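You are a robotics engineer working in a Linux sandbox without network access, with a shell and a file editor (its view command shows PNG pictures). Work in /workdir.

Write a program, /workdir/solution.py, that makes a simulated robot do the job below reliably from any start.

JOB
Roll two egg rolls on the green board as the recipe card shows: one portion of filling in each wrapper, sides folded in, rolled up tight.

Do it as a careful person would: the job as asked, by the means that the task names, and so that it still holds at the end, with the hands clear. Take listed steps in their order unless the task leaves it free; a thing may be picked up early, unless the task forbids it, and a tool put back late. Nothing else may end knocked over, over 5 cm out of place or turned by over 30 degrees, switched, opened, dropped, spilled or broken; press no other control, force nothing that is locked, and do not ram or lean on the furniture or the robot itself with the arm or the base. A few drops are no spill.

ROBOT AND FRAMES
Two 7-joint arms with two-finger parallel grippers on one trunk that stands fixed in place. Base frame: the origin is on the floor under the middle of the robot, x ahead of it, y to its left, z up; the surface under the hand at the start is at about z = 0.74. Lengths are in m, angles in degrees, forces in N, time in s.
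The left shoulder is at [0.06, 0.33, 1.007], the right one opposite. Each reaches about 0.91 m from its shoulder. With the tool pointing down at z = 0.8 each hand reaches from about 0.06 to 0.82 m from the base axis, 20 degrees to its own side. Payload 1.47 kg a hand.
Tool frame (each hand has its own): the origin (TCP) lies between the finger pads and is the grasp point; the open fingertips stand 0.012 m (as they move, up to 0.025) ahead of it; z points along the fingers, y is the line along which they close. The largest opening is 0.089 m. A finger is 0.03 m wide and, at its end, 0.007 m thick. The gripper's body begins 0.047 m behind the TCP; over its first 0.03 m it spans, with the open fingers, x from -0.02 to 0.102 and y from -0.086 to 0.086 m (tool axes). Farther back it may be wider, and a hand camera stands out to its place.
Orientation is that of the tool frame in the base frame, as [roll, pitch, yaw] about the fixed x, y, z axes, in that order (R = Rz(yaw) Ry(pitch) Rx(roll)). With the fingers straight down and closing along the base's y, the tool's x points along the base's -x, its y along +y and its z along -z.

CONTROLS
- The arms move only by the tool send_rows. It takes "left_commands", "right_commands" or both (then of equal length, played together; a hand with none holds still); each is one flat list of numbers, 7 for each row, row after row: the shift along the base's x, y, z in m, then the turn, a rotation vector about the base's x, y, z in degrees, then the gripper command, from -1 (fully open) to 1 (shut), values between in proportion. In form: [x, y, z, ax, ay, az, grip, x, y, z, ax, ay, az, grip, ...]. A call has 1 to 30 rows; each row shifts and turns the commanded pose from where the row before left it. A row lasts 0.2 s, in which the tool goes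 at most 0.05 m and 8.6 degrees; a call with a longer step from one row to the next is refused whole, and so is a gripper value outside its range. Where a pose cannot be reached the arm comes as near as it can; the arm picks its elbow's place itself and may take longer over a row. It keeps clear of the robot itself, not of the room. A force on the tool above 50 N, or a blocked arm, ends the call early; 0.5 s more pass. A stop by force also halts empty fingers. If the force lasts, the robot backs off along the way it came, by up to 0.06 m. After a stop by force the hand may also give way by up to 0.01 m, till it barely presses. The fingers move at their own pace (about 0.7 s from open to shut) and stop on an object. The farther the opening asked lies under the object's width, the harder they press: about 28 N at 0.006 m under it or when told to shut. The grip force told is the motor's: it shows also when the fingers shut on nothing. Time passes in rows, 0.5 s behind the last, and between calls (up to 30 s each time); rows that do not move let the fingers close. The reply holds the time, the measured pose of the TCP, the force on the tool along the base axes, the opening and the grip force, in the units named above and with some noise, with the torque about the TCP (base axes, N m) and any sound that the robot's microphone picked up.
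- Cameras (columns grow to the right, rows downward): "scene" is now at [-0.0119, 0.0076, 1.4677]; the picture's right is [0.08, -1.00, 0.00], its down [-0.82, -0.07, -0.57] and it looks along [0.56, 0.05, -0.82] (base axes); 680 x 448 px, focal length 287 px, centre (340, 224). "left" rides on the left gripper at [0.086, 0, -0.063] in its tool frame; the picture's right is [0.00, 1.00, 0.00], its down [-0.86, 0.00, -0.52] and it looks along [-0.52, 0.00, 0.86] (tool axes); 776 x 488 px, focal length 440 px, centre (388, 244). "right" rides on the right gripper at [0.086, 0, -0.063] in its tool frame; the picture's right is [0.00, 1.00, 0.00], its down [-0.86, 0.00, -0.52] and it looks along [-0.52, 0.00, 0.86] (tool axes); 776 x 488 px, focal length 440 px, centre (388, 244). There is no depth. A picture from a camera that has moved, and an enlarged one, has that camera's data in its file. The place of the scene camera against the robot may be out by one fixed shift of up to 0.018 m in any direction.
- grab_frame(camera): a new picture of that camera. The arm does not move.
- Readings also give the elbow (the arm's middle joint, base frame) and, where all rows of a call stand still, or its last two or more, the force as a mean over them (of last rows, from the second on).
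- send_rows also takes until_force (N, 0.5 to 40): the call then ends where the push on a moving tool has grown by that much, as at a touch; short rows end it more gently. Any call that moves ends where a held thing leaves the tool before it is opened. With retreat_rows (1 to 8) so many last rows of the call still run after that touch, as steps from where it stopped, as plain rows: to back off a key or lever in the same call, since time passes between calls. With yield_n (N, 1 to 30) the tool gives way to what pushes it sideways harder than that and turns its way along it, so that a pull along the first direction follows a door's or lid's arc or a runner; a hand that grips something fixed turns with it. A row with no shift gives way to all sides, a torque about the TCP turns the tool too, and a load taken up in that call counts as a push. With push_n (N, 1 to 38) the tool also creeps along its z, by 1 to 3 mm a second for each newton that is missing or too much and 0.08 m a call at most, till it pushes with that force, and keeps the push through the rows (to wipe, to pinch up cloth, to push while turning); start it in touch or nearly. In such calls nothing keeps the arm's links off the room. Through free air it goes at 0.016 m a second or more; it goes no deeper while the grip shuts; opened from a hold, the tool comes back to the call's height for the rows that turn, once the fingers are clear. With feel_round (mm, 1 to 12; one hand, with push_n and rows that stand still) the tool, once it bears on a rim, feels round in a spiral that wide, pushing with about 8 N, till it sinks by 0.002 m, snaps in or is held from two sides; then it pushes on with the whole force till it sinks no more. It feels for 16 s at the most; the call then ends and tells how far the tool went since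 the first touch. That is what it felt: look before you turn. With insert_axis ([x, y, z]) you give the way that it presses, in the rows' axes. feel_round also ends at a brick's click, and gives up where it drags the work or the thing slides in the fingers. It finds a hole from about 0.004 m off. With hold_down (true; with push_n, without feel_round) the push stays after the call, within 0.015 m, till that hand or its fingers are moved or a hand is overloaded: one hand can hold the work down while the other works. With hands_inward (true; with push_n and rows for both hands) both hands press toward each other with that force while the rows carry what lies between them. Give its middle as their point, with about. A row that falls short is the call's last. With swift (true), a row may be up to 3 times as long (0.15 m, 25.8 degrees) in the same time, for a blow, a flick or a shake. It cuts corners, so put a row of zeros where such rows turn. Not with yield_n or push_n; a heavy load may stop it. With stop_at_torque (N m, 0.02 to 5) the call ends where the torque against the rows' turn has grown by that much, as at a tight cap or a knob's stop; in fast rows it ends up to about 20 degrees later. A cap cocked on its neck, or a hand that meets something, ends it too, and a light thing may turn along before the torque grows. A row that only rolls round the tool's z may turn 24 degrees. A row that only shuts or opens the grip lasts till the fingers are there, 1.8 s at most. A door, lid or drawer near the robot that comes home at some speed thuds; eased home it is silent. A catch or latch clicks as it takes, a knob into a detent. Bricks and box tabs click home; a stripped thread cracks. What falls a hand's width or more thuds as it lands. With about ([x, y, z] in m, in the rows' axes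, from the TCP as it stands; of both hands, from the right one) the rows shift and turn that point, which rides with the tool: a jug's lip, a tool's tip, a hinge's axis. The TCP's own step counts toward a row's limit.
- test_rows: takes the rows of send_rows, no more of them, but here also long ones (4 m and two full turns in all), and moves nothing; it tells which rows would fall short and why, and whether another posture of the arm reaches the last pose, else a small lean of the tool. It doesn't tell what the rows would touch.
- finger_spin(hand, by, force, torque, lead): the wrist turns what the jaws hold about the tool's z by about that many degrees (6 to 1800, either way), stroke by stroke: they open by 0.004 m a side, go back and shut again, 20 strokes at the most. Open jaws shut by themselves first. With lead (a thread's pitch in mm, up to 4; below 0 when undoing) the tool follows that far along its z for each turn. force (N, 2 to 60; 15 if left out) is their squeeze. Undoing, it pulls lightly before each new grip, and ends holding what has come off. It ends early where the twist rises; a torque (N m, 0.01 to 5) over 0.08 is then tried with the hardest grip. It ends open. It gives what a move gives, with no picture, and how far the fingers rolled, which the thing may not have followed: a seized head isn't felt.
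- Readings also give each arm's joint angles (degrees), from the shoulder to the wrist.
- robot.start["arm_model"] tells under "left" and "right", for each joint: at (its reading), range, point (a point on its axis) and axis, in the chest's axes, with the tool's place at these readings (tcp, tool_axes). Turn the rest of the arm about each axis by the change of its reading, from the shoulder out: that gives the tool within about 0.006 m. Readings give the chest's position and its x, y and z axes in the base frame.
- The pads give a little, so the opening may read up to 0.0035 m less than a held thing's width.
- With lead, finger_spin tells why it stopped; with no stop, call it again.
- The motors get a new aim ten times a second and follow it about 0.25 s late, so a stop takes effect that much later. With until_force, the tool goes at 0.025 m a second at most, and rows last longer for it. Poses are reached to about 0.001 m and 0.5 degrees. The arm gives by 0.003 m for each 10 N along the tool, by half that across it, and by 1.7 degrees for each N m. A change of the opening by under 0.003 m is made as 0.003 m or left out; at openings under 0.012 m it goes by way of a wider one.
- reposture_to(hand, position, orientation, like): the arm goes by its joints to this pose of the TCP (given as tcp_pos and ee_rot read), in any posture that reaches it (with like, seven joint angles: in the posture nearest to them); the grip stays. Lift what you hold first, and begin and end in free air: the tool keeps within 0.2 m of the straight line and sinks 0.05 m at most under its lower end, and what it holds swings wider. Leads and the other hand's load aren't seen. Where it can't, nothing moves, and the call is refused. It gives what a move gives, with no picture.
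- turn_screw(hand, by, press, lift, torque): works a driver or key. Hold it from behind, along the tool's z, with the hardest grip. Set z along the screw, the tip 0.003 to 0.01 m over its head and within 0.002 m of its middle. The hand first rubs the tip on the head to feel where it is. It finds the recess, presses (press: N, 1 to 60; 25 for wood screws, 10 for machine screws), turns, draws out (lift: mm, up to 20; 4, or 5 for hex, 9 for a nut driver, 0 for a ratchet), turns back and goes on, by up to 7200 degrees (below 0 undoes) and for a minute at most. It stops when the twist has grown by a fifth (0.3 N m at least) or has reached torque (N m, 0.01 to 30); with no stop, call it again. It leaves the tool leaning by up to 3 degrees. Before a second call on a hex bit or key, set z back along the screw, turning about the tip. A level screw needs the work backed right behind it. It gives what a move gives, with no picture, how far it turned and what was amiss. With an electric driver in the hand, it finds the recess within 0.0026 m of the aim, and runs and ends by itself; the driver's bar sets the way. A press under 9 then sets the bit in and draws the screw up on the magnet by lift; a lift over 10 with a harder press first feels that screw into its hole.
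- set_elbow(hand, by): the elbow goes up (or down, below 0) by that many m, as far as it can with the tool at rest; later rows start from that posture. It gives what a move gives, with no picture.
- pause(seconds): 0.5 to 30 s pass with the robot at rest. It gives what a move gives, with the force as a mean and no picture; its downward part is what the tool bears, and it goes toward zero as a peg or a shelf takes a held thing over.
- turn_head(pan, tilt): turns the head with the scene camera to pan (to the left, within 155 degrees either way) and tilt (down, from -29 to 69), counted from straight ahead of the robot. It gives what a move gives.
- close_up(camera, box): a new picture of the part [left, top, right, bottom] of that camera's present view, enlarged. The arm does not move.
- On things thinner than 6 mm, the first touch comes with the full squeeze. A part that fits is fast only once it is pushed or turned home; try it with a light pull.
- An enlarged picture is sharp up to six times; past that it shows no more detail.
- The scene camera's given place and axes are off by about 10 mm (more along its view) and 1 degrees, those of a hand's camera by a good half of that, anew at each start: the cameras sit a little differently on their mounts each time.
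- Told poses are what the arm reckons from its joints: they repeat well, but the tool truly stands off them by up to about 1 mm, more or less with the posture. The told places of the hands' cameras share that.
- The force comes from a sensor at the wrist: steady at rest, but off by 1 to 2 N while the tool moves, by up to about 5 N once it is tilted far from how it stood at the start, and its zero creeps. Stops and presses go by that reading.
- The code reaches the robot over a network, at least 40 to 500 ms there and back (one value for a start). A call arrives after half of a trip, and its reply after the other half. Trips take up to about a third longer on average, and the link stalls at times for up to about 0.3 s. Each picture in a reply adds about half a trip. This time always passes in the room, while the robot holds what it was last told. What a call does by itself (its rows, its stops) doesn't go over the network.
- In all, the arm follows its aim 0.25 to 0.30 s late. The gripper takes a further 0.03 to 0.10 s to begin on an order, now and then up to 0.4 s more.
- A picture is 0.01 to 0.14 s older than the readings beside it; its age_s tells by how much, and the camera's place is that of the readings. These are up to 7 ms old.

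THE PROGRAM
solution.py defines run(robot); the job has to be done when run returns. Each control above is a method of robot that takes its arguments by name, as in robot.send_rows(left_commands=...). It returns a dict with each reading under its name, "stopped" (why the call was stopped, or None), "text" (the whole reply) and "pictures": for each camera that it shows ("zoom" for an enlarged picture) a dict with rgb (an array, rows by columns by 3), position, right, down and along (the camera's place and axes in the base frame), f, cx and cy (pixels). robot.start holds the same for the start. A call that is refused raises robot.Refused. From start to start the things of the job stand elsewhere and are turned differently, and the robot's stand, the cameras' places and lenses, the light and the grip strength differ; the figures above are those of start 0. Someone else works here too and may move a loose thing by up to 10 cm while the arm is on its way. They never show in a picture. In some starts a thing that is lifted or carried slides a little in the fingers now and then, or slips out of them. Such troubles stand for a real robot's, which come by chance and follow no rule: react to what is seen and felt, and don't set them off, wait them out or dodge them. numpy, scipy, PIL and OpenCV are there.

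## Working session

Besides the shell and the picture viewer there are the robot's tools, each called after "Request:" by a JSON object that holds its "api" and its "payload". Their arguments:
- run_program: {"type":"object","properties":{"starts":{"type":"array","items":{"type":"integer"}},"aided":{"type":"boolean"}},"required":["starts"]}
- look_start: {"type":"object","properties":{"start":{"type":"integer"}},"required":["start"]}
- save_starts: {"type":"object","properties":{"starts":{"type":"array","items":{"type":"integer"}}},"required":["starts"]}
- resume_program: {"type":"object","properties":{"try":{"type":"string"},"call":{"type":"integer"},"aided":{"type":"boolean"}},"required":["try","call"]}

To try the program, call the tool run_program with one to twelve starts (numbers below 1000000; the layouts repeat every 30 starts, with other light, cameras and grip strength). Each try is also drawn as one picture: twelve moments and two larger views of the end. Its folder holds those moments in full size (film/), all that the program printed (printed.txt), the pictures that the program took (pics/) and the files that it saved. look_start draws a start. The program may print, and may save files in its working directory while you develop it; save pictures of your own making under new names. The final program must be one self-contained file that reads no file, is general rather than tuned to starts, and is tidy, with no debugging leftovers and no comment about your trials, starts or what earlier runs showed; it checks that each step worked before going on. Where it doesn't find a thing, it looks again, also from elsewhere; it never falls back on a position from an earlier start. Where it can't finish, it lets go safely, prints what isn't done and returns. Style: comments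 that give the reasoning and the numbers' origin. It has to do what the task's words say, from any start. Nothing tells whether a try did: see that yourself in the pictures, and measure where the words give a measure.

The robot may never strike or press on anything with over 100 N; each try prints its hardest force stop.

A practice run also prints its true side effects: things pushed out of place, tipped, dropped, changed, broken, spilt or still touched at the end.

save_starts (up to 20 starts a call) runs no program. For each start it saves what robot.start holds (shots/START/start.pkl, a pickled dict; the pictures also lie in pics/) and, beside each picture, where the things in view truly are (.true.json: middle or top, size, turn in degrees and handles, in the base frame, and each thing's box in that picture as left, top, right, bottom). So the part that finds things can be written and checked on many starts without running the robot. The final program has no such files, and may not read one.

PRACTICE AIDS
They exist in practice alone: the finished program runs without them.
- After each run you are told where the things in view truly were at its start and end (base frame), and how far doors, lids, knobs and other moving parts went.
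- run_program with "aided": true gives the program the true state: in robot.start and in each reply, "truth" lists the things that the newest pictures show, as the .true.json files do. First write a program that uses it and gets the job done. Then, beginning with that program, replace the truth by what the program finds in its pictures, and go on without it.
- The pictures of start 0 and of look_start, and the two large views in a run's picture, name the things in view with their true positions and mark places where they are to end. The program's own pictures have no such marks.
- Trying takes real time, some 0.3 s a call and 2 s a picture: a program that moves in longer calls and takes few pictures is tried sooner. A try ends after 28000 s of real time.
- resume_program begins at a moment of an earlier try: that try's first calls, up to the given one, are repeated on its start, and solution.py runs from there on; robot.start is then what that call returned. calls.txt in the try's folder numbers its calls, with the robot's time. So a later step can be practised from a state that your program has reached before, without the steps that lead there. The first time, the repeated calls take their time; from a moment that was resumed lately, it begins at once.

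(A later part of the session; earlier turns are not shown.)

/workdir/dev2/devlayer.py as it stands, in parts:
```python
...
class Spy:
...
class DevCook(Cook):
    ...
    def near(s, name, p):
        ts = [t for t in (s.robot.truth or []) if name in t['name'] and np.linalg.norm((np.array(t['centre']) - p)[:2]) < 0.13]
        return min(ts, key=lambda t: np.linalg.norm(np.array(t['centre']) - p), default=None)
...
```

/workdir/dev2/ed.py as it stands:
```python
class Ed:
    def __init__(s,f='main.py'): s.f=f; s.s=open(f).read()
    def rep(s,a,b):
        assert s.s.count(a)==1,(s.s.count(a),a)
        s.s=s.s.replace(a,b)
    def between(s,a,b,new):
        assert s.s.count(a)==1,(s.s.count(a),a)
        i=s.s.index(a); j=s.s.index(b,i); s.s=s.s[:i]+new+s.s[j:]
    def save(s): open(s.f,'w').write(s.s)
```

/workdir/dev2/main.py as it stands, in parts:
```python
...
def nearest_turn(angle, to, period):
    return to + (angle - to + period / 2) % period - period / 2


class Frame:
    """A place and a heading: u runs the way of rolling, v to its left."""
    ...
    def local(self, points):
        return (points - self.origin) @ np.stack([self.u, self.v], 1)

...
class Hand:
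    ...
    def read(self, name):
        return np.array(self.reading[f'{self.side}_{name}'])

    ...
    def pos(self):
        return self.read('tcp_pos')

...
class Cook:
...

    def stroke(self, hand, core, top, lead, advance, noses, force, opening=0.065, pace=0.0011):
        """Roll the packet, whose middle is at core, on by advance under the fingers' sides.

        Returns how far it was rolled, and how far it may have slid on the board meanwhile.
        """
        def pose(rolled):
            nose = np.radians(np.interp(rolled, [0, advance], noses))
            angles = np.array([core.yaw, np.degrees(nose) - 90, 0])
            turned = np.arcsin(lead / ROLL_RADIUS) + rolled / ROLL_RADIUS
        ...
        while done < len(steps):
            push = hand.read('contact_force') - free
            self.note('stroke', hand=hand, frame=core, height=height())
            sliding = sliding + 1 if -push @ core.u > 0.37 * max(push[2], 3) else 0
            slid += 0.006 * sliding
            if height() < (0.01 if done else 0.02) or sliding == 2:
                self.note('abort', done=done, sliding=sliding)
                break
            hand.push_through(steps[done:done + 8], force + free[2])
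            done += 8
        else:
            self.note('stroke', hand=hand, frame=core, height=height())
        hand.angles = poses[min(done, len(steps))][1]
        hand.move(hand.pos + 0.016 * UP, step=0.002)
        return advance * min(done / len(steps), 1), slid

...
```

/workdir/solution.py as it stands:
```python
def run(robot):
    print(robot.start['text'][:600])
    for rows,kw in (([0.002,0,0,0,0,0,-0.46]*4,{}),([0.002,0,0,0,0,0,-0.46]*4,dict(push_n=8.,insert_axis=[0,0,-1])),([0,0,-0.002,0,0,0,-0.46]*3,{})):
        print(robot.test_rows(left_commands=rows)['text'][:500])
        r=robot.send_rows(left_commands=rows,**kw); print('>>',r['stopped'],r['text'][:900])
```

View /tmp/m.png

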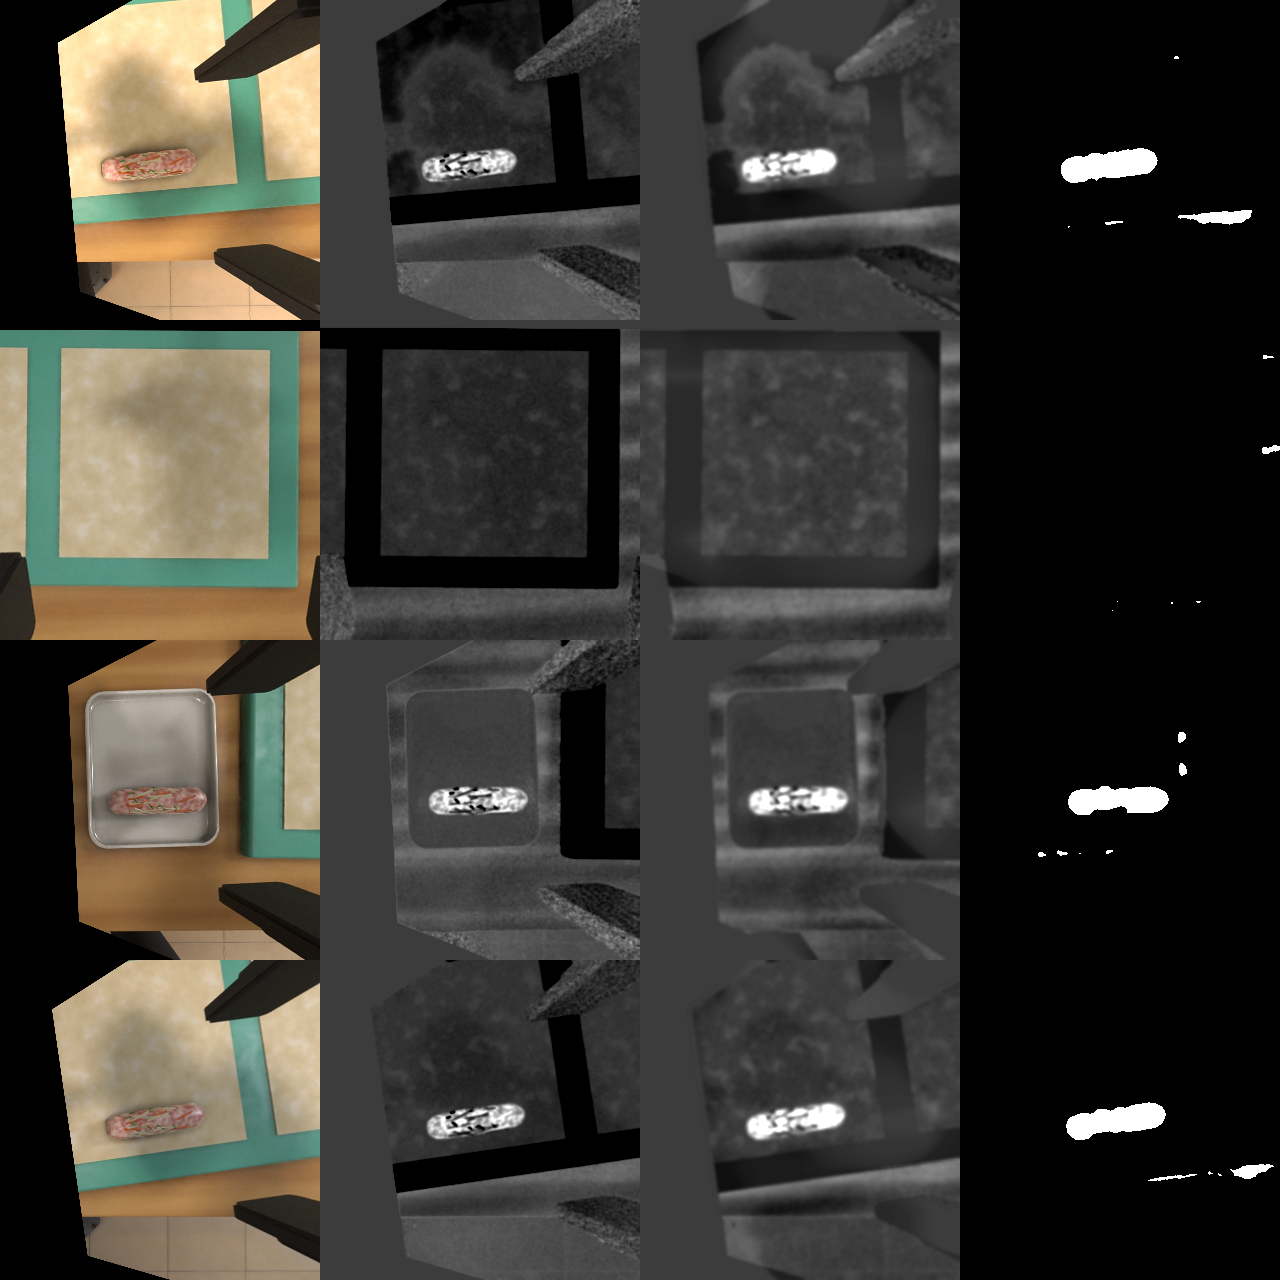

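```bash
cd /workdir/runs; f(){ awk -v a=$2 -v b=$3 '{n=0; if($1 ~ /^\./) n=substr($1,2)+0; else if ($2 ~ /^#/) n=substr($2,2)+0; if(n>=a&&n<=b) print}' 037_start$1/log.txt | sed -E 's/ +/ /g; s/stopped in row//' | cut -c1-150; }; echo 31; f 31 24 34;  f 31 49 72; echo 32; f 32 35 56; echo 39; f 39 38 48; grep -h '^grip' 036_*/log.txt | awk '{printf "%s/%s ",$4,$6}'; echo;  grep -h '^grip' 037_*/log.txt | awk '{printf "%s/%s ",$4,$6}'
```

```text
31
filling #24 err [-0.001, -0.0002] yawerr -1.2 tilt 0
 .25 t=62.5 r n=3 - p=[0.6742, -0.2599, 0.8044] F=[-0.2, 0.1, 0.2] w=0.0476 g=0.0 
 .26 t=66.5 r n=17 U p=[0.6736, -0.2599, 0.7722] F=[-0.1, -0.2, -0.1] w=0.0476 g=0.0 
 .27 t=67.6 r n=1 - p=[0.6735, -0.2598, 0.7721] F=[-0.4, -0.2, -0.1] w=0.0368 g=0.0 
 .28 t=68.9 r n=3 - p=[0.6736, -0.2598, 0.7721] F=[-0.4, -0.2, 0.0] w=0.028 g=0.5 
 .29 t=70.3 r n=3 - p=[0.6735, -0.2598, 0.7722] F=[-0.4, -0.2, 0.1] w=0.0276 g=1.1 
grip #29 w 0.0276 g 1.1
 .30 t=71.4 r n=25 - p=[0.6741, -0.2604, 0.8039] F=[-0.1, -0.1, 0.0] w=0.0268 g=0.0  3 (right hand): the held thing left the tool; 
 .31 t=73.3 r n=3 - p=[0.6741, -0.2604, 0.8039] F=[-0.1, -0.1, -0.1] w=0.0448 g=0.1 
 .32 t=74.7 r n=3 - p=[0.6738, -0.2607, 0.8641] F=[-0.2, -0.6, 0.1] w=0.0448 g=0.1 
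 .33 t=79.0 r n=18 - p=[0.2691, -0.5295, 1.0207] F=[-0.1, -0.2, 0.6] w=0.0888 g=0.0 
 .34 t=82.3 l n=13 - p=[0.6025, 0.2987, 0.9692] F=[0.4, 0.0, -0.5] w=0.0888 g=0.0 
filling #49 err [0.0007, -0.0009] yawerr 0.7 tilt 0
 .50 t=116.7 l n=3 - p=[0.5139, 0.0575, 0.813] F=[-0.1, -0.1, -0.5] w=0.0476 g=0.1 
 .51 t=120.8 l n=17 U p=[0.5137, 0.0574, 0.7817] F=[0.0, 0.0, 0.0] w=0.0476 g=0.0 
 .52 t=121.9 l n=1 - p=[0.5136, 0.0575, 0.7816] F=[0.0, 0.2, 0.1] w=0.0368 g=0.0 
 .53 t=123.7 l n=3 - p=[0.5136, 0.0575, 0.7816] F=[-0.2, 0.2, 0.2] w=0.0276 g=1.2 
grip #53 w 0.0276 g 1.2
 .54 t=128.4 l n=20 - p=[0.5358, 0.306, 0.7822] F=[0.1, 0.1, 0.1] w=0.0272 g=0.1 
 .55 t=130.3 l n=3 - p=[0.5357, 0.3059, 0.7823] F=[0.0, 0.2, 0.1] w=0.0452 g=0.1 
 .56 t=131.8 l n=4 - p=[0.5357, 0.3059, 0.8417] F=[-0.2, 0.0, -0.2] w=0.0452 g=0.1 
 .57 t=135.9 l n=17 - p=[0.6021, 0.299, 0.9688] F=[0.3, 0.0, -0.5] w=0.0884 g=0.0 
sheet #58 miss 0.0005 z 0.7520 err [0.0002, -0.0]
 .59 t=139.6 l n=13 - p=[0.2695, 0.5297, 1.0197] F=[0.1, -0.1, -0.4] w=0.0884 g=0.1 
 .60 t=143.3 r n=15 - p=[0.6604, -0.2502, 0.8542] F=[0.2, -0.2, -0.2] w=0.0888 g=0.1 
filling #61 err [-0.0007, -0.0005] yawerr -1.3 tilt 1
 .62 t=144.8 r n=3 - p=[0.6735, -0.2595, 0.8043] F=[0.0, 0.2, 0.3] w=0.0484 g=0.1 
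 .63 t=148.3 r n=14 U p=[0.6733, -0.2596, 0.7781] F=[-0.1, -0.4, 0.0] w=0.0484 g=0.2 
 .64 t=149.4 r n=1 - p=[0.6733, -0.2595, 0.778] F=[0.0, -0.3, 0.1] w=0.0372 g=0.0 
 .65 t=150.7 r n=3 - p=[0.6733, -0.2595, 0.7781] F=[-0.1, -0.2, 0.1] w=0.0272 g=0.1 
 .66 t=152.2 r n=3 - p=[0.6733, -0.2595, 0.7781] F=[-0.2, -0.3, 0.0] w=0.0264 g=0.1 
 .67 t=153.7 r n=3 - p=[0.6733, -0.2595, 0.7781] F=[0.0, -0.2, 0.0] w=0.026 g=0.0 
 .68 t=154.9 r n=3 - p=[0.6733, -0.2595, 0.7781] F=[-0.2, -0.2, 0.0] w=0.0248 g=0.1 
 .69 t=156.4 r n=3 - p=[0.6733, -0.2595, 0.7781] F=[-0.1, -0.4, 0.0] w=0.0248 g=0.1 
 .70 t=157.9 r n=3 - p=[0.6733, -0.2595, 0.7781] F=[-0.1, -0.2, 0.1] w=0.024 g=0.0 
 .71 t=159.4 r n=3 - p=[0.6733, -0.2595, 0.7781] F=[-0.1, -0.3, 0.0] w=0.0228 g=0.0 
 .72 t=160.6 r n=3 - p=[0.6733, -0.2595, 0.7781] F=[0.0, -0.3, 0.0] w=0.0228 g=0.1 
32
filling #35 err [-0.0005, -0.0005] yawerr 0.5 tilt 0
 .36 t=94.5 l n=3 - p=[0.4814, 0.0905, 0.814] F=[0.2, 0.3, 0.2] w=0.0485 g=0.0 
 .37 t=98.8 l n=17 U p=[0.4812, 0.0903, 0.7814] F=[0.3, 0.3, 0.2] w=0.0485 g=0.0 
 .38 t=100.0 l n=1 - p=[0.4812, 0.0903, 0.7814] F=[0.2, 0.2, 0.2] w=0.0377 g=0.1 
 .39 t=101.4 l n=3 - p=[0.4813, 0.0903, 0.7815] F=[0.4, 0.3, 0.1] w=0.0276 g=0.6 
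 .40 t=103.0 l n=3 - p=[0.4813, 0.0902, 0.7815] F=[0.4, 0.2, 0.2] w=0.0271 g=0.6 
 .41 t=104.7 l n=3 - p=[0.4813, 0.0902, 0.7815] F=[0.4, 0.2, 0.5] w=0.0264 g=5.1 
grip #41 w 0.0264 g 5.1
 .42 t=105.6 l n=20 - p=[0.4823, 0.0906, 0.793] F=[0.3, 0.4, -0.1] w=0.0259 g=0.0  2 (left hand): the held thing left the tool; 
 .43 t=107.2 l n=3 - p=[0.4824, 0.0908, 0.7932] F=[0.3, 0.1, -0.1] w=0.0444 g=0.1 
 .44 t=108.7 l n=3 - p=[0.4817, 0.0907, 0.8532] F=[0.2, 0.3, 0.2] w=0.0444 g=0.0 
 .45 t=112.5 l n=15 - p=[0.5589, 0.3406, 0.9689] F=[0.3, -0.4, 0.0] w=0.0888 g=0.1 
sheet #46 miss 0.0006 z 0.7526 err [-0.0, 0.0016]
 .47 t=117.0 l n=16 - p=[0.5008, -0.1636, 0.8548] F=[0.4, 0.4, 0.2] w=0.0888 g=0.0 
filling #48 err [-0.0004, -0.0005] yawerr 1.0 tilt 1
 .49 t=118.9 l n=3 - p=[0.4967, -0.1536, 0.8057] F=[0.3, 0.4, 0.4] w=0.0485 g=0.0 
 .50 t=123.1 l n=17 U p=[0.4971, -0.1536, 0.7717] F=[0.4, 0.1, 0.3] w=0.0485 g=0.0 
 .51 t=124.3 l n=1 - p=[0.4967, -0.1536, 0.7715] F=[0.3, 0.1, 0.3] w=0.0377 g=0.0 
 .52 t=125.8 l n=3 - p=[0.4967, -0.1536, 0.7716] F=[0.3, 0.0, 0.2] w=0.0276 g=0.8 
grip #52 w 0.0276 g 0.8
 .53 t=132.6 l n=30 - p=[0.4783, 0.3382, 0.7806] F=[0.2, 0.1, 0.1] w=0.0276 g=0.1 
 .54 t=134.1 l n=3 - p=[0.4782, 0.3384, 0.7806] F=[0.3, 0.2, 0.1] w=0.0456 g=0.0 
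 .55 t=135.7 l n=4 - p=[0.4788, 0.3388, 0.8412] F=[0.2, 0.1, -0.1] w=0.0456 g=0.2 
 .56 t=139.9 l n=17 - p=[0.5593, 0.3392, 0.969] F=[0.3, -0.2, 0.0] w=0.0888 g=0.0 
39
filling #38 err [-0.0004, -0.0016] yawerr 0.1 tilt 0
 .39 t=92.0 l n=3 - p=[0.4092, 0.1123, 0.8129] F=[-0.7, 0.1, 0.2] w=0.0483 g=0.1 
 .40 t=96.1 l n=17 U p=[0.4095, 0.1116, 0.7814] F=[-0.5, -0.3, 0.0] w=0.0483 g=0.1 
 .41 t=97.2 l n=1 - p=[0.4094, 0.1115, 0.7813] F=[-0.4, -0.2, -0.1] w=0.0372 g=0.0 
 .42 t=98.5 l n=3 - p=[0.4093, 0.1115, 0.7813] F=[-0.7, -0.2, 0.1] w=0.0279 g=0.3 
 .43 t=100.0 l n=3 - p=[0.4093, 0.1114, 0.7814] F=[-0.6, -0.3, 0.2] w=0.0273 g=0.5 
 .44 t=101.4 l n=3 - p=[0.4093, 0.1114, 0.7816] F=[-0.6, -0.3, 0.6] w=0.0235 g=18.9 
grip #44 w 0.0235 g 18.9
 .45 t=102.2 l n=20 - p=[0.4093, 0.1118, 0.7897] F=[-0.2, -0.1, -0.3] w=0.026 g=0.0  1 (left hand): the held thing left the tool; 
 .46 t=104.0 l n=3 - p=[0.4091, 0.1116, 0.7895] F=[-0.2, 0.0, -0.2] w=0.0451 g=0.0 
 .47 t=105.5 l n=3 - p=[0.41, 0.1117, 0.85] F=[-0.4, -0.1, 0.0] w=0.0451 g=0.0 
 .48 t=109.1 l n=15 - p=[0.5078, 0.3449, 0.968] F=[-0.5, 0.2, -0.3] w=0.0888 g=0.0 
0.0268/0.9 0.026/1.6 0.026/1.3 0.0272/1.1 0.0276/1.0 0.0268/1.1 0.0275/0.9 0.0264/1.6 0.0264/1.3 0.0276/1.1 0.0268/1.0 0.0275/0.8 0.0275/0.8 0.0247/17.7 0.0255/1.0 0.0258/1.4 0.0255/1.2 0.0268/1.3 0.0272/1.4 0.0265/1.9 0.0274/0.9 0.0274/0.9 0.0266/1.9 0.0264/2.1 0.0257/1.8 0.0275/0.9 0.0248/16.5 0.0236/13.8 0.0275/0.9 0.0239/15.1 0.0268/0.9 0.0268/1.1 0.0265/0.8 0.0268/1.1 0.0265/0.9 0.0272/1.9 0.0275/1.8 0.0262/2.7 0.0276/0.9 0.0262/1.1 
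0.026/0.8 0.0276/1.0 0.0276/0.8 0.0256/0.9 0.026/1.1 0.0276/1.1 0.028/1.0 0.0276/1.2 0.0276/1.3 0.0269/1.0 0.0264/5.1 0.0276/0.8 0.0244/13.1 0.0278/0.9 0.0263/1.9 0.0229/13.1 0.0248/1.7 0.0266/9.4 0.0277/1.0 0.0281/0.8 0.0252/11.7 0.0259/1.0 0.0272/1.6 0.0268/1.3 0.0264/0.8 0.0272/1.3 0.0268/0.9 0.0276/0.8 0.028/0.9 0.0272/1.0 0.0269/1.2 0.0235/18.9 0.0275/0.8 0.0276/1.2 0.0236/11.9 0.0264/1.0 0.026/1.0 0.0273/0.9 0.0231/14.5 0.026/2.5 0.0279/2.1 0.0268/2.0 0.0232/14.7 0.0265/1.2 0.0265/14.7 0.0259/1.4 0.0265/0.9 0.0259/1.3 
```

```bash
cd /workdir; cat dev2/x_grip.py | head -30; for r in 033 034; do head -c 3500 runs/${r}_*/printed.txt; done; cd runs; for f in 03[567]_*/log.txt; do grep -B3 -A1 -E '^grip .* g [0-9]{2}\.|^grip .* g [3-9]\.' $f | grep -o -E ' w=[0-9.]+ g=[0-9.]+( .*left the tool)?' | sed -E 's/ +[0-9]* *\(.*left the tool/ LOST/; s/stopped in row//; s/w=//; s/ g=/\//' | tr '\n' ' ' ; echo; done | grep .
```

```text
class X(DevCook):
    def work(s):
        s.find_board(); hand = s.hands[1]; s.calibrate(hand, 0)
        # in air
        rng = np.random.default_rng(1)
        def go(w, rows=1):
            hand.send([(np.zeros(3), np.zeros(3), w)] * rows)
            return '%.4f/%.1f' % (hand.read('width'), hand.read('grasp_force'))
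        filling = s.loose_filling([])
        level = s.filling_level(filling.origin)
        above = np.r_[filling.origin[:2], level + 0.11]
        hand.travel(above, s.grip_angles(hand, filling))
        middle = Frame(np.r_[above[:2], level + FILLING[2] / 2], filling.yaw)
        filling = min(Plan(hand.look(), middle, (0.16, 0.16)).fillings(), key=lambda f: np.linalg.norm(f.origin - middle.origin))
        angles = s.grip_angles(hand, filling)
        hand.move(tcp_for(filling.at(z=0.025), angles, 0.048), angles, 0.048)
        hand.touch(hand.tip[2] - level - 0.004, 1.5)
        def steps(ws):
            hand.send([(np.zeros(3), np.zeros(3), w) for w in ws]); return '%.4f/%.1f' % (hand.read('width'), hand.read('grasp_force'))
        log('GRIP stepwise', [(go(.0357), steps([.0326, .0295, .0264]))[1] for _ in range(16)])
        log('GRIP ramp', [(go(.0357), steps(np.linspace(.0357, .0264, 10)))[1] for _ in range(8)])
        log('GRIP direct', [(go(.0357), steps([.0264]))[1] for _ in range(12)])
        go(.045); hand.move(hand.pos + .06 * UP)
COOK = X
left [-50.1, -37.7, 5.1, 140.8, 2.9, 77.0, -46.6] [-0.025, 0.2207, 1.2709] [0.2691, 0.5296, 1.021] [180.0, 0.4, 0.1]
right [-53.7, -70.2, 114.4, 126.5, -62.7, 21.5, 154.0] [-0.0691, -0.0741, 1.0861] [0.4484, 0.0384, 0.7954] [-179.8, -78.1, -6.1]
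every row is in reach
stopped in row 7 (right hand): the arm was blocked (arm near the robot's body); the commanded pose is now the measured one [-55.0, -70.8, 113.9, 125.8, -63.3, 20.2, 153.9] [-0.063, -0.07, 1.0831] [0.4576, 0.0374, 0.7955] [0.1, -0.4, 1.7]
stopped in row 1 (right hand): the arm was blocked (arm near the robot's body); the commanded pose is now the measured one [-55.0, -70.9, 113.8, 125.8, -63.3, 20.2, 154.0] [-0.0639, -0.07, 1.0828] [0.4576, 0.0379, 0.7958] [0.0, -0.2, 2.0]
stopped in row 3 (right hand): the arm was blocked (arm near the robot's body); the commanded pose is now the measured one [-55.5, -70.7, 114.1, 125.5, -63.9, 20.5, 154.5] [-0.0611, -0.0689, 1.0842] [0.4588, 0.0377, 0.7947] [-0.1, -0.4, 2.2]
park 5.6 [-20.0, -40.0, -18.0, 141.0, -11.0, 78.0, -32.0] E [-0.08, 0.29, 1.26] [0.27, 0.53, 1.019]
park 11.3 [6.0, -49.0, -36.0, 140.0, -26.0, 84.0, -16.0] E [-0.13, -0.38, 1.23] [0.269, -0.531, 1.02]
porch 16.1 [30.0, -4.0, 17.0, 123.0, 2.0, 60.0, 47.0] E [0.08, -0.3, 1.3] [0.361, -0.0, 0.952]
direct 19.9 [67.0, -6.0, 6.0, 148.0, -91.0, 65.0, 140.0] E [0.06, -0.31, 1.3] [0.36, -0.0, 0.95]
     time: 19.9 left_tcp_pos: [0.2703, 0.5294, 1.0193] left_ee_rot: [-180.0, -0.1, -0.1] left_contact_force: [0.0, 0.2, -0.1] left_torque: [-0.02, -0.01, 0
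flat 21.0 [67.0, -6.0, 6.0, 148.0, -92.0, 65.0, 140.0] E [0.06, -0.31, 1.3] [0.36, 0.0, 0.949]
null 22.1 [67.0, -6.0, 6.0, 148.0, -91.0, 65.0, 140.0] E [0.06, -0.31, 1.3] [0.36, -0.001, 0.95]
     time: 22.1 left_tcp_pos: [0.2703, 0.5294, 1.0192] left_ee_rot: [-180.0, -0.1, -0.1] left_contact_force: [0.0, 0.0, -0.1] left_torque: [0.0, 0.01, 0.01
at -80 23.8 [80.0, 20.0, 12.0, 146.0, -87.0, 85.0, 165.0] E [0.08, -0.18, 1.26] [0.28, -0.0, 0.839]
at -80 25.7 [68.0, 22.0, 2.0, 142.0, -106.0, 76.0, 164.0] E [0.12, -0.18, 1.26] [0.4, 0.0, 0.84]
at -50 27.8 [58.0, -5.0, -2.0, 142.0, -79.0, 41.0, 119.0] E [0.08, -0.31, 1.3] [0.4, -0.0, 0.92]
at -80 29.5 [69.0, 33.0, -0.0, 120.0, -105.0, 71.0, 154.0] E [0.14, -0.14, 1.22] [0.449, 0.1, 0.842]
at -80 32.0 [48.0, 52.0, -7.0, 83.0, -117.0, 48.0, 143.0] E [0.24, -0.14, 1.15] [0.7, 0.1, 0.859]
at -50 34.1 [40.0, 29.0, 6.0, 99.0, -75.0, 36.0, 102.0] E [0.2, -0.21, 1.24] [0.6, 0.1, 0.92]
at -80 36.6 [54.0, 17.0, 3.0, 149.0, -121.0, 73.0, 168.0] E [0.14, -0.22, 1.27] [0.45, -0.07, 0.84]
at -80 39.1 [74.0, 37.0, 16.0, 116.0, -92.0, 89.0, 152.0] E [0.1, -0.12, 1.21] [0.3, 0.149, 0.84]
at -72 42.1 [60.0, -6.0, 13.0, 148.0, -91.0, 65.0, 140.0] E [0.06, -0.31, 1.3] [0.36, 0.001, 0.949]
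at 0 45.0 [60.0, -4.0, -13.0, 124.0, -1.0, 60.0, 48.0] E [0.09, -0.31, 1.3] [0.36, -0.0, 0.95]
out 46.9 [23.0, -4.0, 24.0, 124.0, 2.0, 60.0, 47.0] E [0.08, -0.3, 1.3] [0.36, 0.001, 0.95]
     time: 46.9 left_tcp_pos: [0.2699, 0.5294, 1.0193] left_ee_rot: [-180.0, -0.1, -0.1] left_contact_force: [0.1, -0.1, 0.2] left_torque: [0.01, 0.02, 0.0
flat 49.9 [-10.0, -37.0, 76.0, 150.0, -72.0, 32.0, 134.0] E [-0.09, -0.25, 1.25] [0.36, -0.001, 0.95]
down 53.0 [22.0, -4.0, 25.0, 124.0, 2.0, 59.0, 46.0] E [0.08, -0.3, 1.3] [0.36, 0.001, 0.95]
park 57.2 [-1.0, -46.0, -31.0, 140.0, -22.0, 82.0, -20.0] E [-0.12, -0.35, 1.24] [0.27, -0.531, 1.02]
porch 62.1 [20.0, -4.0, 27.0, 124.0, 2.0, 60.0, 46.0] E [0.08, -0.3, 1.3] [0.361, -0.001, 0.95]
flat 65.8 [-9.0, -34.0, 76.0, 149.0, -74.0, 35.0, 135.0] E [-0.08, -0.26, 1.26] [0.359, 0.001, 0.951]
 0.0476/0.0  0.0476/0.0  0.026/9.7  0.0269/0.1  LOST 
 0.0483/0.2  0.0376/0.0  0.0247/17.7  0.0281/0.0  LOST 
 0.0475/0.1  0.0367/0.1  0.0248/16.5  0.0275/0.2  LOST  0.0481/0.1  0.0367/0.1  0.0236/13.8  0.0272/0.0  LOST  0.0367/0.1  0.0281/0.5  0.0239/15.1  0.0272/0.1  LOST 
 0.0276/0.6  0.0271/0.6  0.0264/5.1  0.0259/0.0  LOST 
 0.0477/0.1  0.0366/0.0  0.0244/13.1  0.0278/0.0  LOST  0.0278/0.5  0.0274/0.0  LOST  0.0229/13.1  0.0263/0.0  LOST 
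 0.0482/0.2  0.0371/0.1  0.0266/9.4  0.0274/0.1  LOST  0.0274/0.5  0.0274/0.7  0.0252/11.7  0.0263/0.0  LOST 
 0.0279/0.3  0.0273/0.5  0.0235/18.9  0.026/0.0  LOST 
 0.0475/0.1  0.0367/0.0  0.0236/11.9  0.0271/0.1  LOST 
 0.0483/0.1  0.0372/0.1  0.0231/14.5  0.0279/0.0  LOST 
 0.0481/0.0  0.0373/0.1  0.0232/14.7  0.0275/0.0  LOST  0.0481/0.0  0.0373/0.0  0.0265/14.7  0.0275/0.1  LOST 
```

```bash
cd /workdir/runs; grep -h GRIP */log.txt | cut -c1-600; grep -l GRIP */log.txt; grep -h -i -o -E "[^;]*broke[^;]*" */printed.txt | head; grep -h -B2 -A2 '^grip' 03[012]_*/log.txt | grep -E '^grip' | awk '{printf "%s/%s ",$4,$6}'
```

```text
GRIP 0.03 0.0344/0.1 0.0304/0.3 0.0304/0.1 0.0304/0.5
GRIP 0.029 0.0344/0.0 0.0292/0.0 0.0292/0.1 0.0292/0.0
GRIP 0.0285 0.0344/0.0 0.0284/0.8 0.0284/0.4 0.0284/0.1
GRIP 0.028 0.0344/0.1 0.0288/0.7 0.0288/0.5 0.0288/0.1
GRIP 0.0275 0.0336/0.0 0.0280/0.8 0.0280/0.8 0.0280/0.1
GRIP 0.027 0.0336/0.1 0.0272/0.8 0.0272/1.0 0.0272/1.2
GRIP 0.027 0.0340/0.0 0.0272/0.3 0.0272/0.6 0.0272/1.2
GRIP 0.0265 0.0344/0.0 0.0268/0.8 0.0268/0.3 0.0268/0.4
GRIP 0.0265 0.0336/0.0 0.0272/0.7 0.0264/0.1 0.0268/0.5
GRIP 0.026 0.0336/0.0 0.0260/0.6 0.0260/0.4 0.0260/0.5
GRIP 0.026 0.0336/0.1 0.0260/0.7 0.0260/0.1 0.0260/0.6
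GRIP 0.026 0.0340/0.0 0.0260/0.3 0.0260/0.4 0.0260/0.2
GRIP 0.027 0.0340/0.1 0.0272/0.0 0.0272/0.2 0.0272/0.0
GRIP 0.028 0.0340/0.0 0.0280/0.0 0.0280/0.1 0.0280/0.0
GRIP 0.029 0.0340/0.2 0.0292/0.0 0.0292/0.1 0.0292/0.1
GRIP 0.03 0.0340/0.1 0.0301/0.1 0.0301/0.0 0.0301/0.5
GRIP 0.029 0.0340/0.1 0.0288/0.6 0.0288/0.2 0.0288/0.4
GRIP 0.0285 0.0337/0.0 0.0288/0.0 0.0288/0.2 0.0288/0.1
GRIP 0.028 0.0337/0.1 0.0275/0.1 0.0275/0.6 0.0275/0.8
GRIP 0.0275 0.0337/0.0 0.0275/0.1 0.0275/0.1 0.0275/0.0
GRIP 0.027 0.0337/0.0 0.0268/0.1 0.0268/0.1 0.0268/0.1
GRIP 0.027 0.0337/0.0 0.0268/0.0 0.0268/0.0 0.0268/0.0
GRIP 0.0265 0.0337/0.0 0.0265/0.0 0.0268/0.1 0.0268/0.1
GRIP 0.0265 0.0337/0.1 0.0265/0.1 0.0265/0.0 0.0265/0.0
GRIP 0.026 0.0337/0.0 0.0256/0.0 0.0256/0.0 0.0256/0.1
GRIP 0.026 0.0337/0.0 0.0256/0.0 0.0256/0.1 0.0256/0.1
GRIP 0.026 0.0337/0.1 0.0256/0.1 0.0256/0.0 0.0256/0.1
GRIP 0.027 0.0337/0.1 0.0265/0.1 0.0265/0.0 0.0265/0.0
GRIP 0.028 0.0337/0.0 0.0275/0.1 0.0275/0.2 0.0275/0.0
GRIP 0.029 0.0337/0.0 0.0284/0.1 0.0284/0.1 0.0284/0.1
GRIP 0.03 0.0337/0.2 0.0295/0.3 0.0295/0.0 0.0295/0.4
GRIP 0.029 0.0337/0.1 0.0288/0.0 0.0288/0.1 0.0288/1.0
GRIP 0.0285 0.0337/0.1 0.0288/0.2 0.0288/0.7 0.0288/0.3
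GRIP 0.028 0.0337/0.0 0.0281/0.9 0.0281/0.4 0.0281/0.8
GRIP 0.0275 0.0340/0.0 0.0236/13.0 0.0275/0.1 0.0281/0.0
GRIP 0.027 0.0340/0.1 0.0272/0.6 0.0272/0.6 0.0272/0.2
GRIP 0.027 0.0340/0.1 0.0275/0.2 0.0275/0.7 0.0275/0.9
GRIP 0.0265 0.0344/0.1 0.0268/0.6 0.0268/0.2 0.0268/0.3
GRIP 0.0265 0.0337/0.1 0.0268/0.1 0.0272/0.4 0.0272/0.7
GRIP 0.026 0.0340/0.1 0.0239/17.4 0.0268/0.8 0.0268/0.3
GRIP 0.026 0.0337/0.0 0.0265/0.4 0.0265/1.5 0.0265/0.9
GRIP 0.026 0.0340/0.0 0.0265/0.1 0.0268/0.5 0.0268/0.3
GRIP 0.027 0.0337/0.0 0.0268/0.3 0.0268/0.1 0.0268/0.3
GRIP 0.028 0.0337/0.1 0.0275/0.1 0.0275/0.1 0.0275/0.0
GRIP 0.029 0.0337/0.1 0.0288/0.1 0.0288/0.0 0.0288/0.1
GRIP stepwise ['0.0260/2.1', '0.0268/1.0', '0.0260/2.1', '0.0264/1.6', '0.0260/2.2', '0.0268/1.4', '0.0268/1.4', '0.0268/1.0', '0.0268/1.1', '0.0268/1.2', '0.0260/1.9', '0.0268/1.2', '0.0260/1.9', '0.0260/2.2', '0.0268/1.5', '0.0260/1.8']
GRIP ramp ['0.0256/1.5', '0.0256/1.4', '0.0260/1.2', '0.0264/1.0', '0.0268/0.0', '0.0268/0.1', '0.0268/0.1', '0.0268/0.0']
GRIP direct ['0.0268/0.0', '0.0268/0.1', '0.0268/0.1', '0.0268/0.1', '0.0268/0.0', '0.0268/0.0', '0.0268/0.0', '0.0268/0.0', '0.0268/0.1', '0.0268/0.0', '0.0268/0.2', '0.0268/0.1']
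GRIP stepwise ['0.0261/2.4', '0.0269/1.4', '0.0269/1.5', '0.0269/1.8', '0.0261/1.5', '0.0269/1.3', '0.0261/2.2', '0.0269/1.5', '0.0265/2.5', '0.0269/1.5', '0.0261/2.6', '0.0261/2.6', '0.0269/1.8', '0.0261/1.3', '0.0265/1.9', '0.0261/2.2']
GRIP ramp ['0.0265/1.9', '0.0265/1.9', '0.0261/2.5', '0.0261/2.6', '0.0261/1.9', '0.0273/2.5', '0.0269/1.6', '0.0261/2.4']
GRIP direct ['0.0261/2.3', '0.0261/1.9', '0.0265/2.0', '0.0261/1.6', '0.0261/1.5', '0.0265/1.3', '0.0261/2.1', '0.0265/1.9', '0.0269/0.0', '0.0265/0.9', '0.0269/0.2', '0.0269/0.3']
GRIP stepwise ['0.0265/2.5', '0.0265/2.2', '0.0268/0.9', '0.0268/1.7', '0.0268/1.3', '0.0268/1.5', '0.0272/1.7', '0.0265/2.0', '0.0265/2.2', '0.0259/2.1', '0.0268/1.4', '0.0265/2.0', '0.0268/1.2', '0.0265/2.4', '0.0268/1.5', '0.0259/5.7']
GRIP ramp ['0.0265/1.9', '0.0268/0.9', '0.0268/0.2', '0.0252/16.0', '0.0265/0.0', '0.0268/0.3', '0.0265/0.6', '0.0272/0.4']
GRIP direct ['0.0268/0.5', '0.0268/0.7', '0.0268/0.4', '0.0265/0.6', '0.0265/0.8', '0.0268/0.4', '0.0268/0.3', '0.0268/0.2', '0.0265/1.2', '0.0265/0.5', '0.0268/0.3', '0.0268/0.5']
030_start1/log.txt
030_start2/log.txt
030_start7/log.txt
031_start0/log.txt
031_start37/log.txt
031_start7/log.txt
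0.026/2.3 0.026/1.5 0.026/2.2 0.0268/1.1 0.0268/1.2 0.0268/1.3 0.0272/1.2 0.0269/1.7 0.0272/1.5 0.0269/1.3 0.0255/5.9 0.0269/0.9 0.0269/1.6 0.0256/8.3 0.0256/0.3 0.0259/1.0 0.0268/0.9 0.0265/2.6 0.0272/1.2 0.0252/16.3 0.0265/0.7 0.0259/6.8 0.0268/1.4 0.0274/1.3 0.0266/1.5 0.0274/1.4 0.0268/1.4 0.0272/1.2 0.0264/1.1 0.026/6.4 0.0269/0.7 0.0269/1.8 0.0268/0.9 0.0272/1.0 0.0272/0.6 0.0268/1.3 0.0265/2.6 0.0272/1.4 0.0268/1.9 0.0265/2.0 0.0265/2.3 0.0268/1.5 0.0272/1.5 0.0268/1.5 0.0272/1.7 0.0272/0.9 0.0272/1.1 0.0269/0.7 0.0259/1.7 0.0269/1.1 0.0259/1.6 
```

```bash
cd /workdir/runs; cat > /workdir/dev2/crop.py <<'E'
import sys,cv2,numpy as np
run,cols=sys.argv[1],int(sys.argv[2]); tiles=[]
import re
for a in sys.argv[3:]:
    m=re.match(r'(\d+)([RL]\d\d)',a); im=cv2.imread('/workdir/runs/%s_start%s/%s.jpg'%(run,m[1],m[2]))
    im=im[130:450,228:548].copy(); cv2.putText(im,a,(4,16),0,.55,(0,0,255),2); tiles.append(im)
while len(tiles)%cols: tiles.append(np.zeros_like(tiles[0]))
cv2.imwrite('/tmp/m.png',np.vstack([np.hstack(tiles[i:i+cols]) for i in range(0,len(tiles),cols)]))
E
python3 /workdir/dev2/crop.py 037 4 30L03 36L03 43R03 35R03 30L04 36L04 43R04 35R04 35L03 42R03 41L03 38L03 35L04 42R04 41L04 38L04
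```

```text
(no output)
```

View /tmp/m.png

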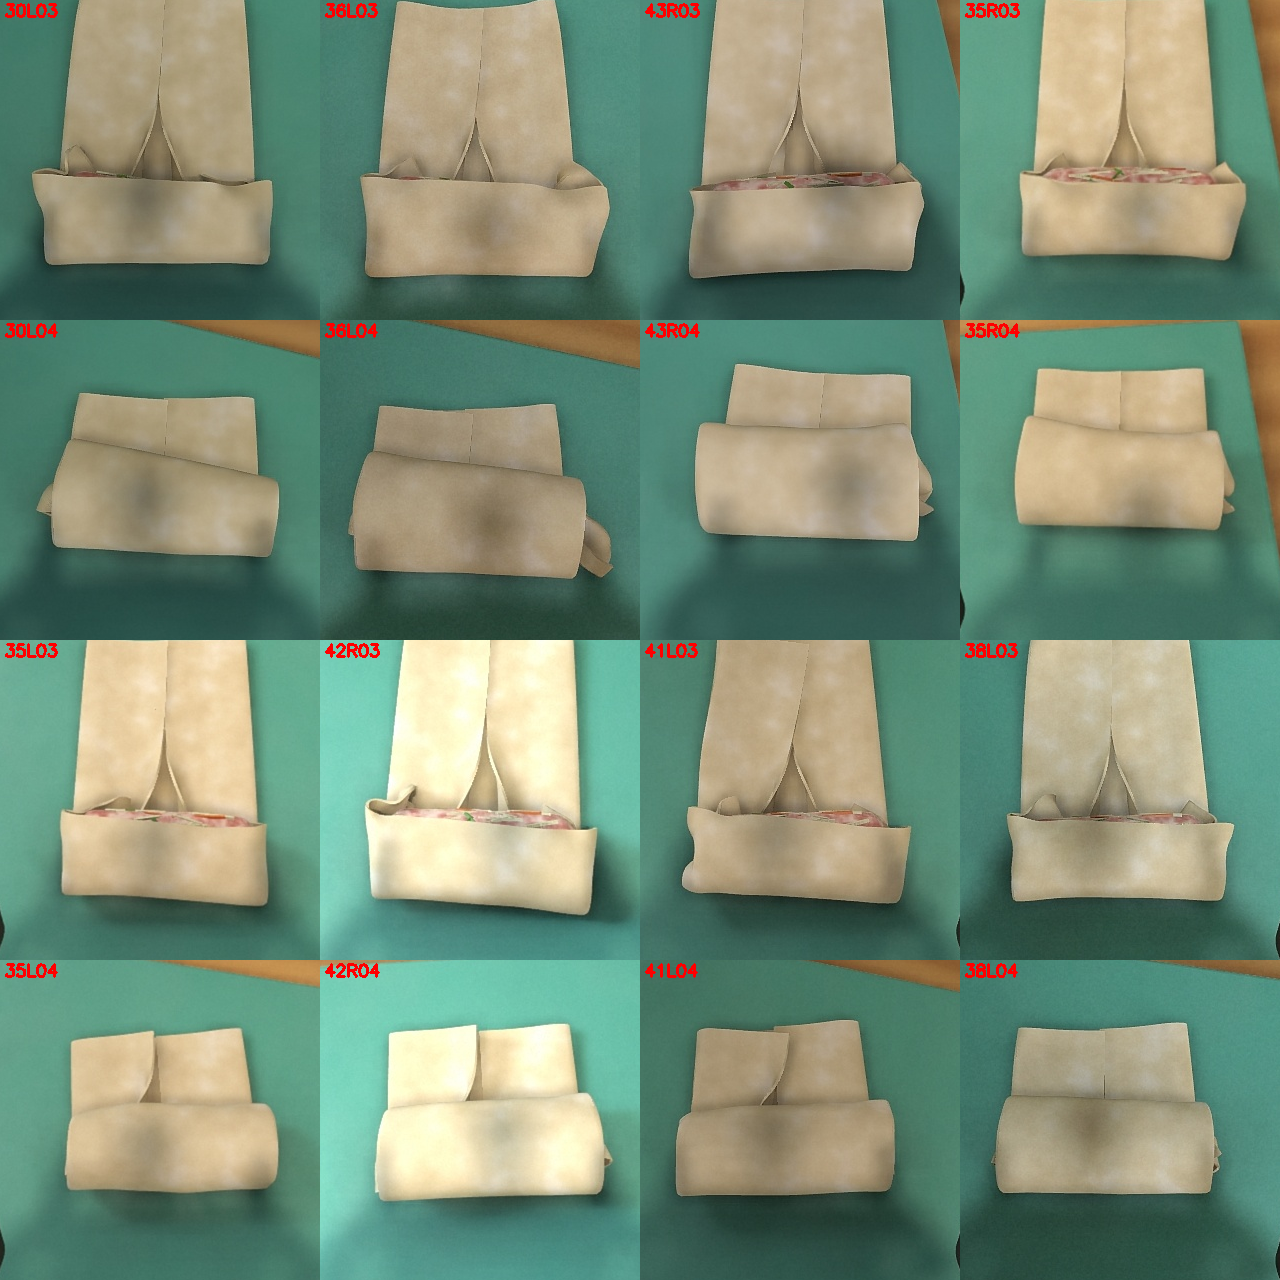

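```bash
cd /workdir/runs; for a in 036_start12:R04 036_start6:R04 036_start4:R06 037_start42:R04 037_start35:L04 037_start41:L04 037_start38:R04; do d=${a%:*}; echo $d $(grep -m1 "^packet .* ${a#*:} " $d/log.txt | cut -c1-130) $(grep -m1 -o ' z 0.75[0-9]*' $d/log.txt) $(grep -A4 -m1 "^packet .* ${a#*:} " $d/log.txt | grep -m1 -o 't=[0-9.]* [lr]'); done
cd /workdir/dev2; cat > x_r.py <<'E'
def run(robot):
    r = robot.pause(seconds=0.5); r['arm_model'] = {'left': {'point': [[0.06, 0.33, 0]]}, 'right': {'point': [[0.06, -0.33, 0]]}}
    spy = Spy(robot); spy.start = r
    c = DevCook(spy); c.z = 0.7523
    hand = min(c.hands, key=lambda h: abs(h.pos[1])); hand.flat = True; hand.angles = np.zeros(3)
    spy.grab_frame(camera=hand.side)
    def get():
        ts = [t for t in spy.truth if 'pork' in t['name']]; t = min(ts, key=lambda t: np.linalg.norm(np.array(t['centre']) - hand.pos))
        w = c.near('wrapper', np.array(t['centre'])); return t, w
    t, w = get(); cc = np.array(t['centre']); far = np.array(w['own_corners'])[2:].mean(0)
    yaw = nearest_turn(t['yaw'] + 90, 0, 180); core = Frame(np.r_[cc[:2], c.z], yaw); c.board = core
    eye = hand.pos.copy()
    V = dict(lead=0.002, advance=0.05, noses=(10, 10), force=12, opening=0.065, pace=0.0011, part=8); V.update(VARIANT)
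    rows = []
    def note(what, **k):
        if what == 'free': c.free = hand.read('contact_force')
        if what == 'stroke':
            F = hand.read('contact_force') - c.free; spy.grab_frame(camera=hand.side)
            try:
                t, w = get(); cu = core.local(np.array(t['centre']))[0]; fu = core.local(np.array(w['own_corners'])[2:].mean(0))[0]
                rows.append('%d:t%s,fc%d,F%d' % (-100 * (F @ core.u) / max(F[2], 1), t['tilt'], 1000 * (fu - cu), F[2]))
            except Exception: rows.append('%d:?' % (-100 * (F @ core.u) / max(F[2], 1)))
    c.note = note
    c.stroke(hand, core, 0.048, **V)
    print(VARIANT, ' '.join(rows))
E
python3 - <<'E'
import sys; sys.path.insert(0,'/workdir/dev2')
from ed import Ed
e=Ed('/workdir/dev2/main.py')
e.rep("opening=0.065, pace=0.0011):","opening=0.065, pace=0.0011, part=8):")
e.rep("steps[done:done + 8], force + free[2])\n            done += 8","steps[done:done + part], force + free[2])\n            done += part")
e.save()
E
cat > v.sh <<'E'
#!/bin/bash
cd /workdir/dev2; (cat main.py devlayer.py; echo "VARIANT=dict($1)"; cat ${2:-x_r.py}) > ../solution.py
E
chmod +x v.sh; ./v.sh ""
```

```text
036_start12 packet #146 R04 at [0.008, -0.129] yaw -2.7 L 0.087 W 0.120 tail 0.002 | core [0.025, -0.001] skew -0 tilt 20 | far [0.087, 0.004] z 0.7523 t=280.8 l
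036_start6 packet #168 R04 at [0.01, -0.182] yaw -5.1 L 0.086 W 0.120 tail 0.004 | core [0.026, -0.001] skew -2 tilt 9 | far [0.088, 0.008] t z 0.7520 t=339.4 l
036_start4 packet #183 R06 at [0.002, -0.126] yaw -4.9 L 0.087 W 0.124 tail -0.004 | core [0.025, 0.001] skew -0 tilt 3 | far [0.083, -0.005] z 0.7522 t=387.5 l
037_start42 packet #151 R04 at [-0.012, -0.134] yaw -3.3 L 0.097 W 0.120 tail 0.004 | core [0.023, 0.004] skew 3 tilt 7 | far [0.094, 0.007] t z 0.7524 t=283.1 l
037_start35 packet #321 L04 at [-0.009, 0.01] yaw 9.5 L 0.098 W 0.116 tail 0.006 | core [0.023, -0.0] skew 1 tilt 2 | far [0.095, 0.01] top 0. z 0.7521 t=529.6 l
037_start41 packet #328 L04 at [-0.01, 0.126] yaw 19.8 L 0.100 W 0.118 tail 0.002 | core [0.023, 0.0] skew 2 tilt 9 | far [0.095, 0.002] top 0 z 0.7521 t=562.7 l
037_start38 packet #160 R04 at [-0.0, -0.142] yaw 10.6 L 0.086 W 0.121 tail -0.006 | core [0.022, -0.001] skew 1 tilt 34 | far [0.082, -0.009] z 0.7519 t=377.4 l
```

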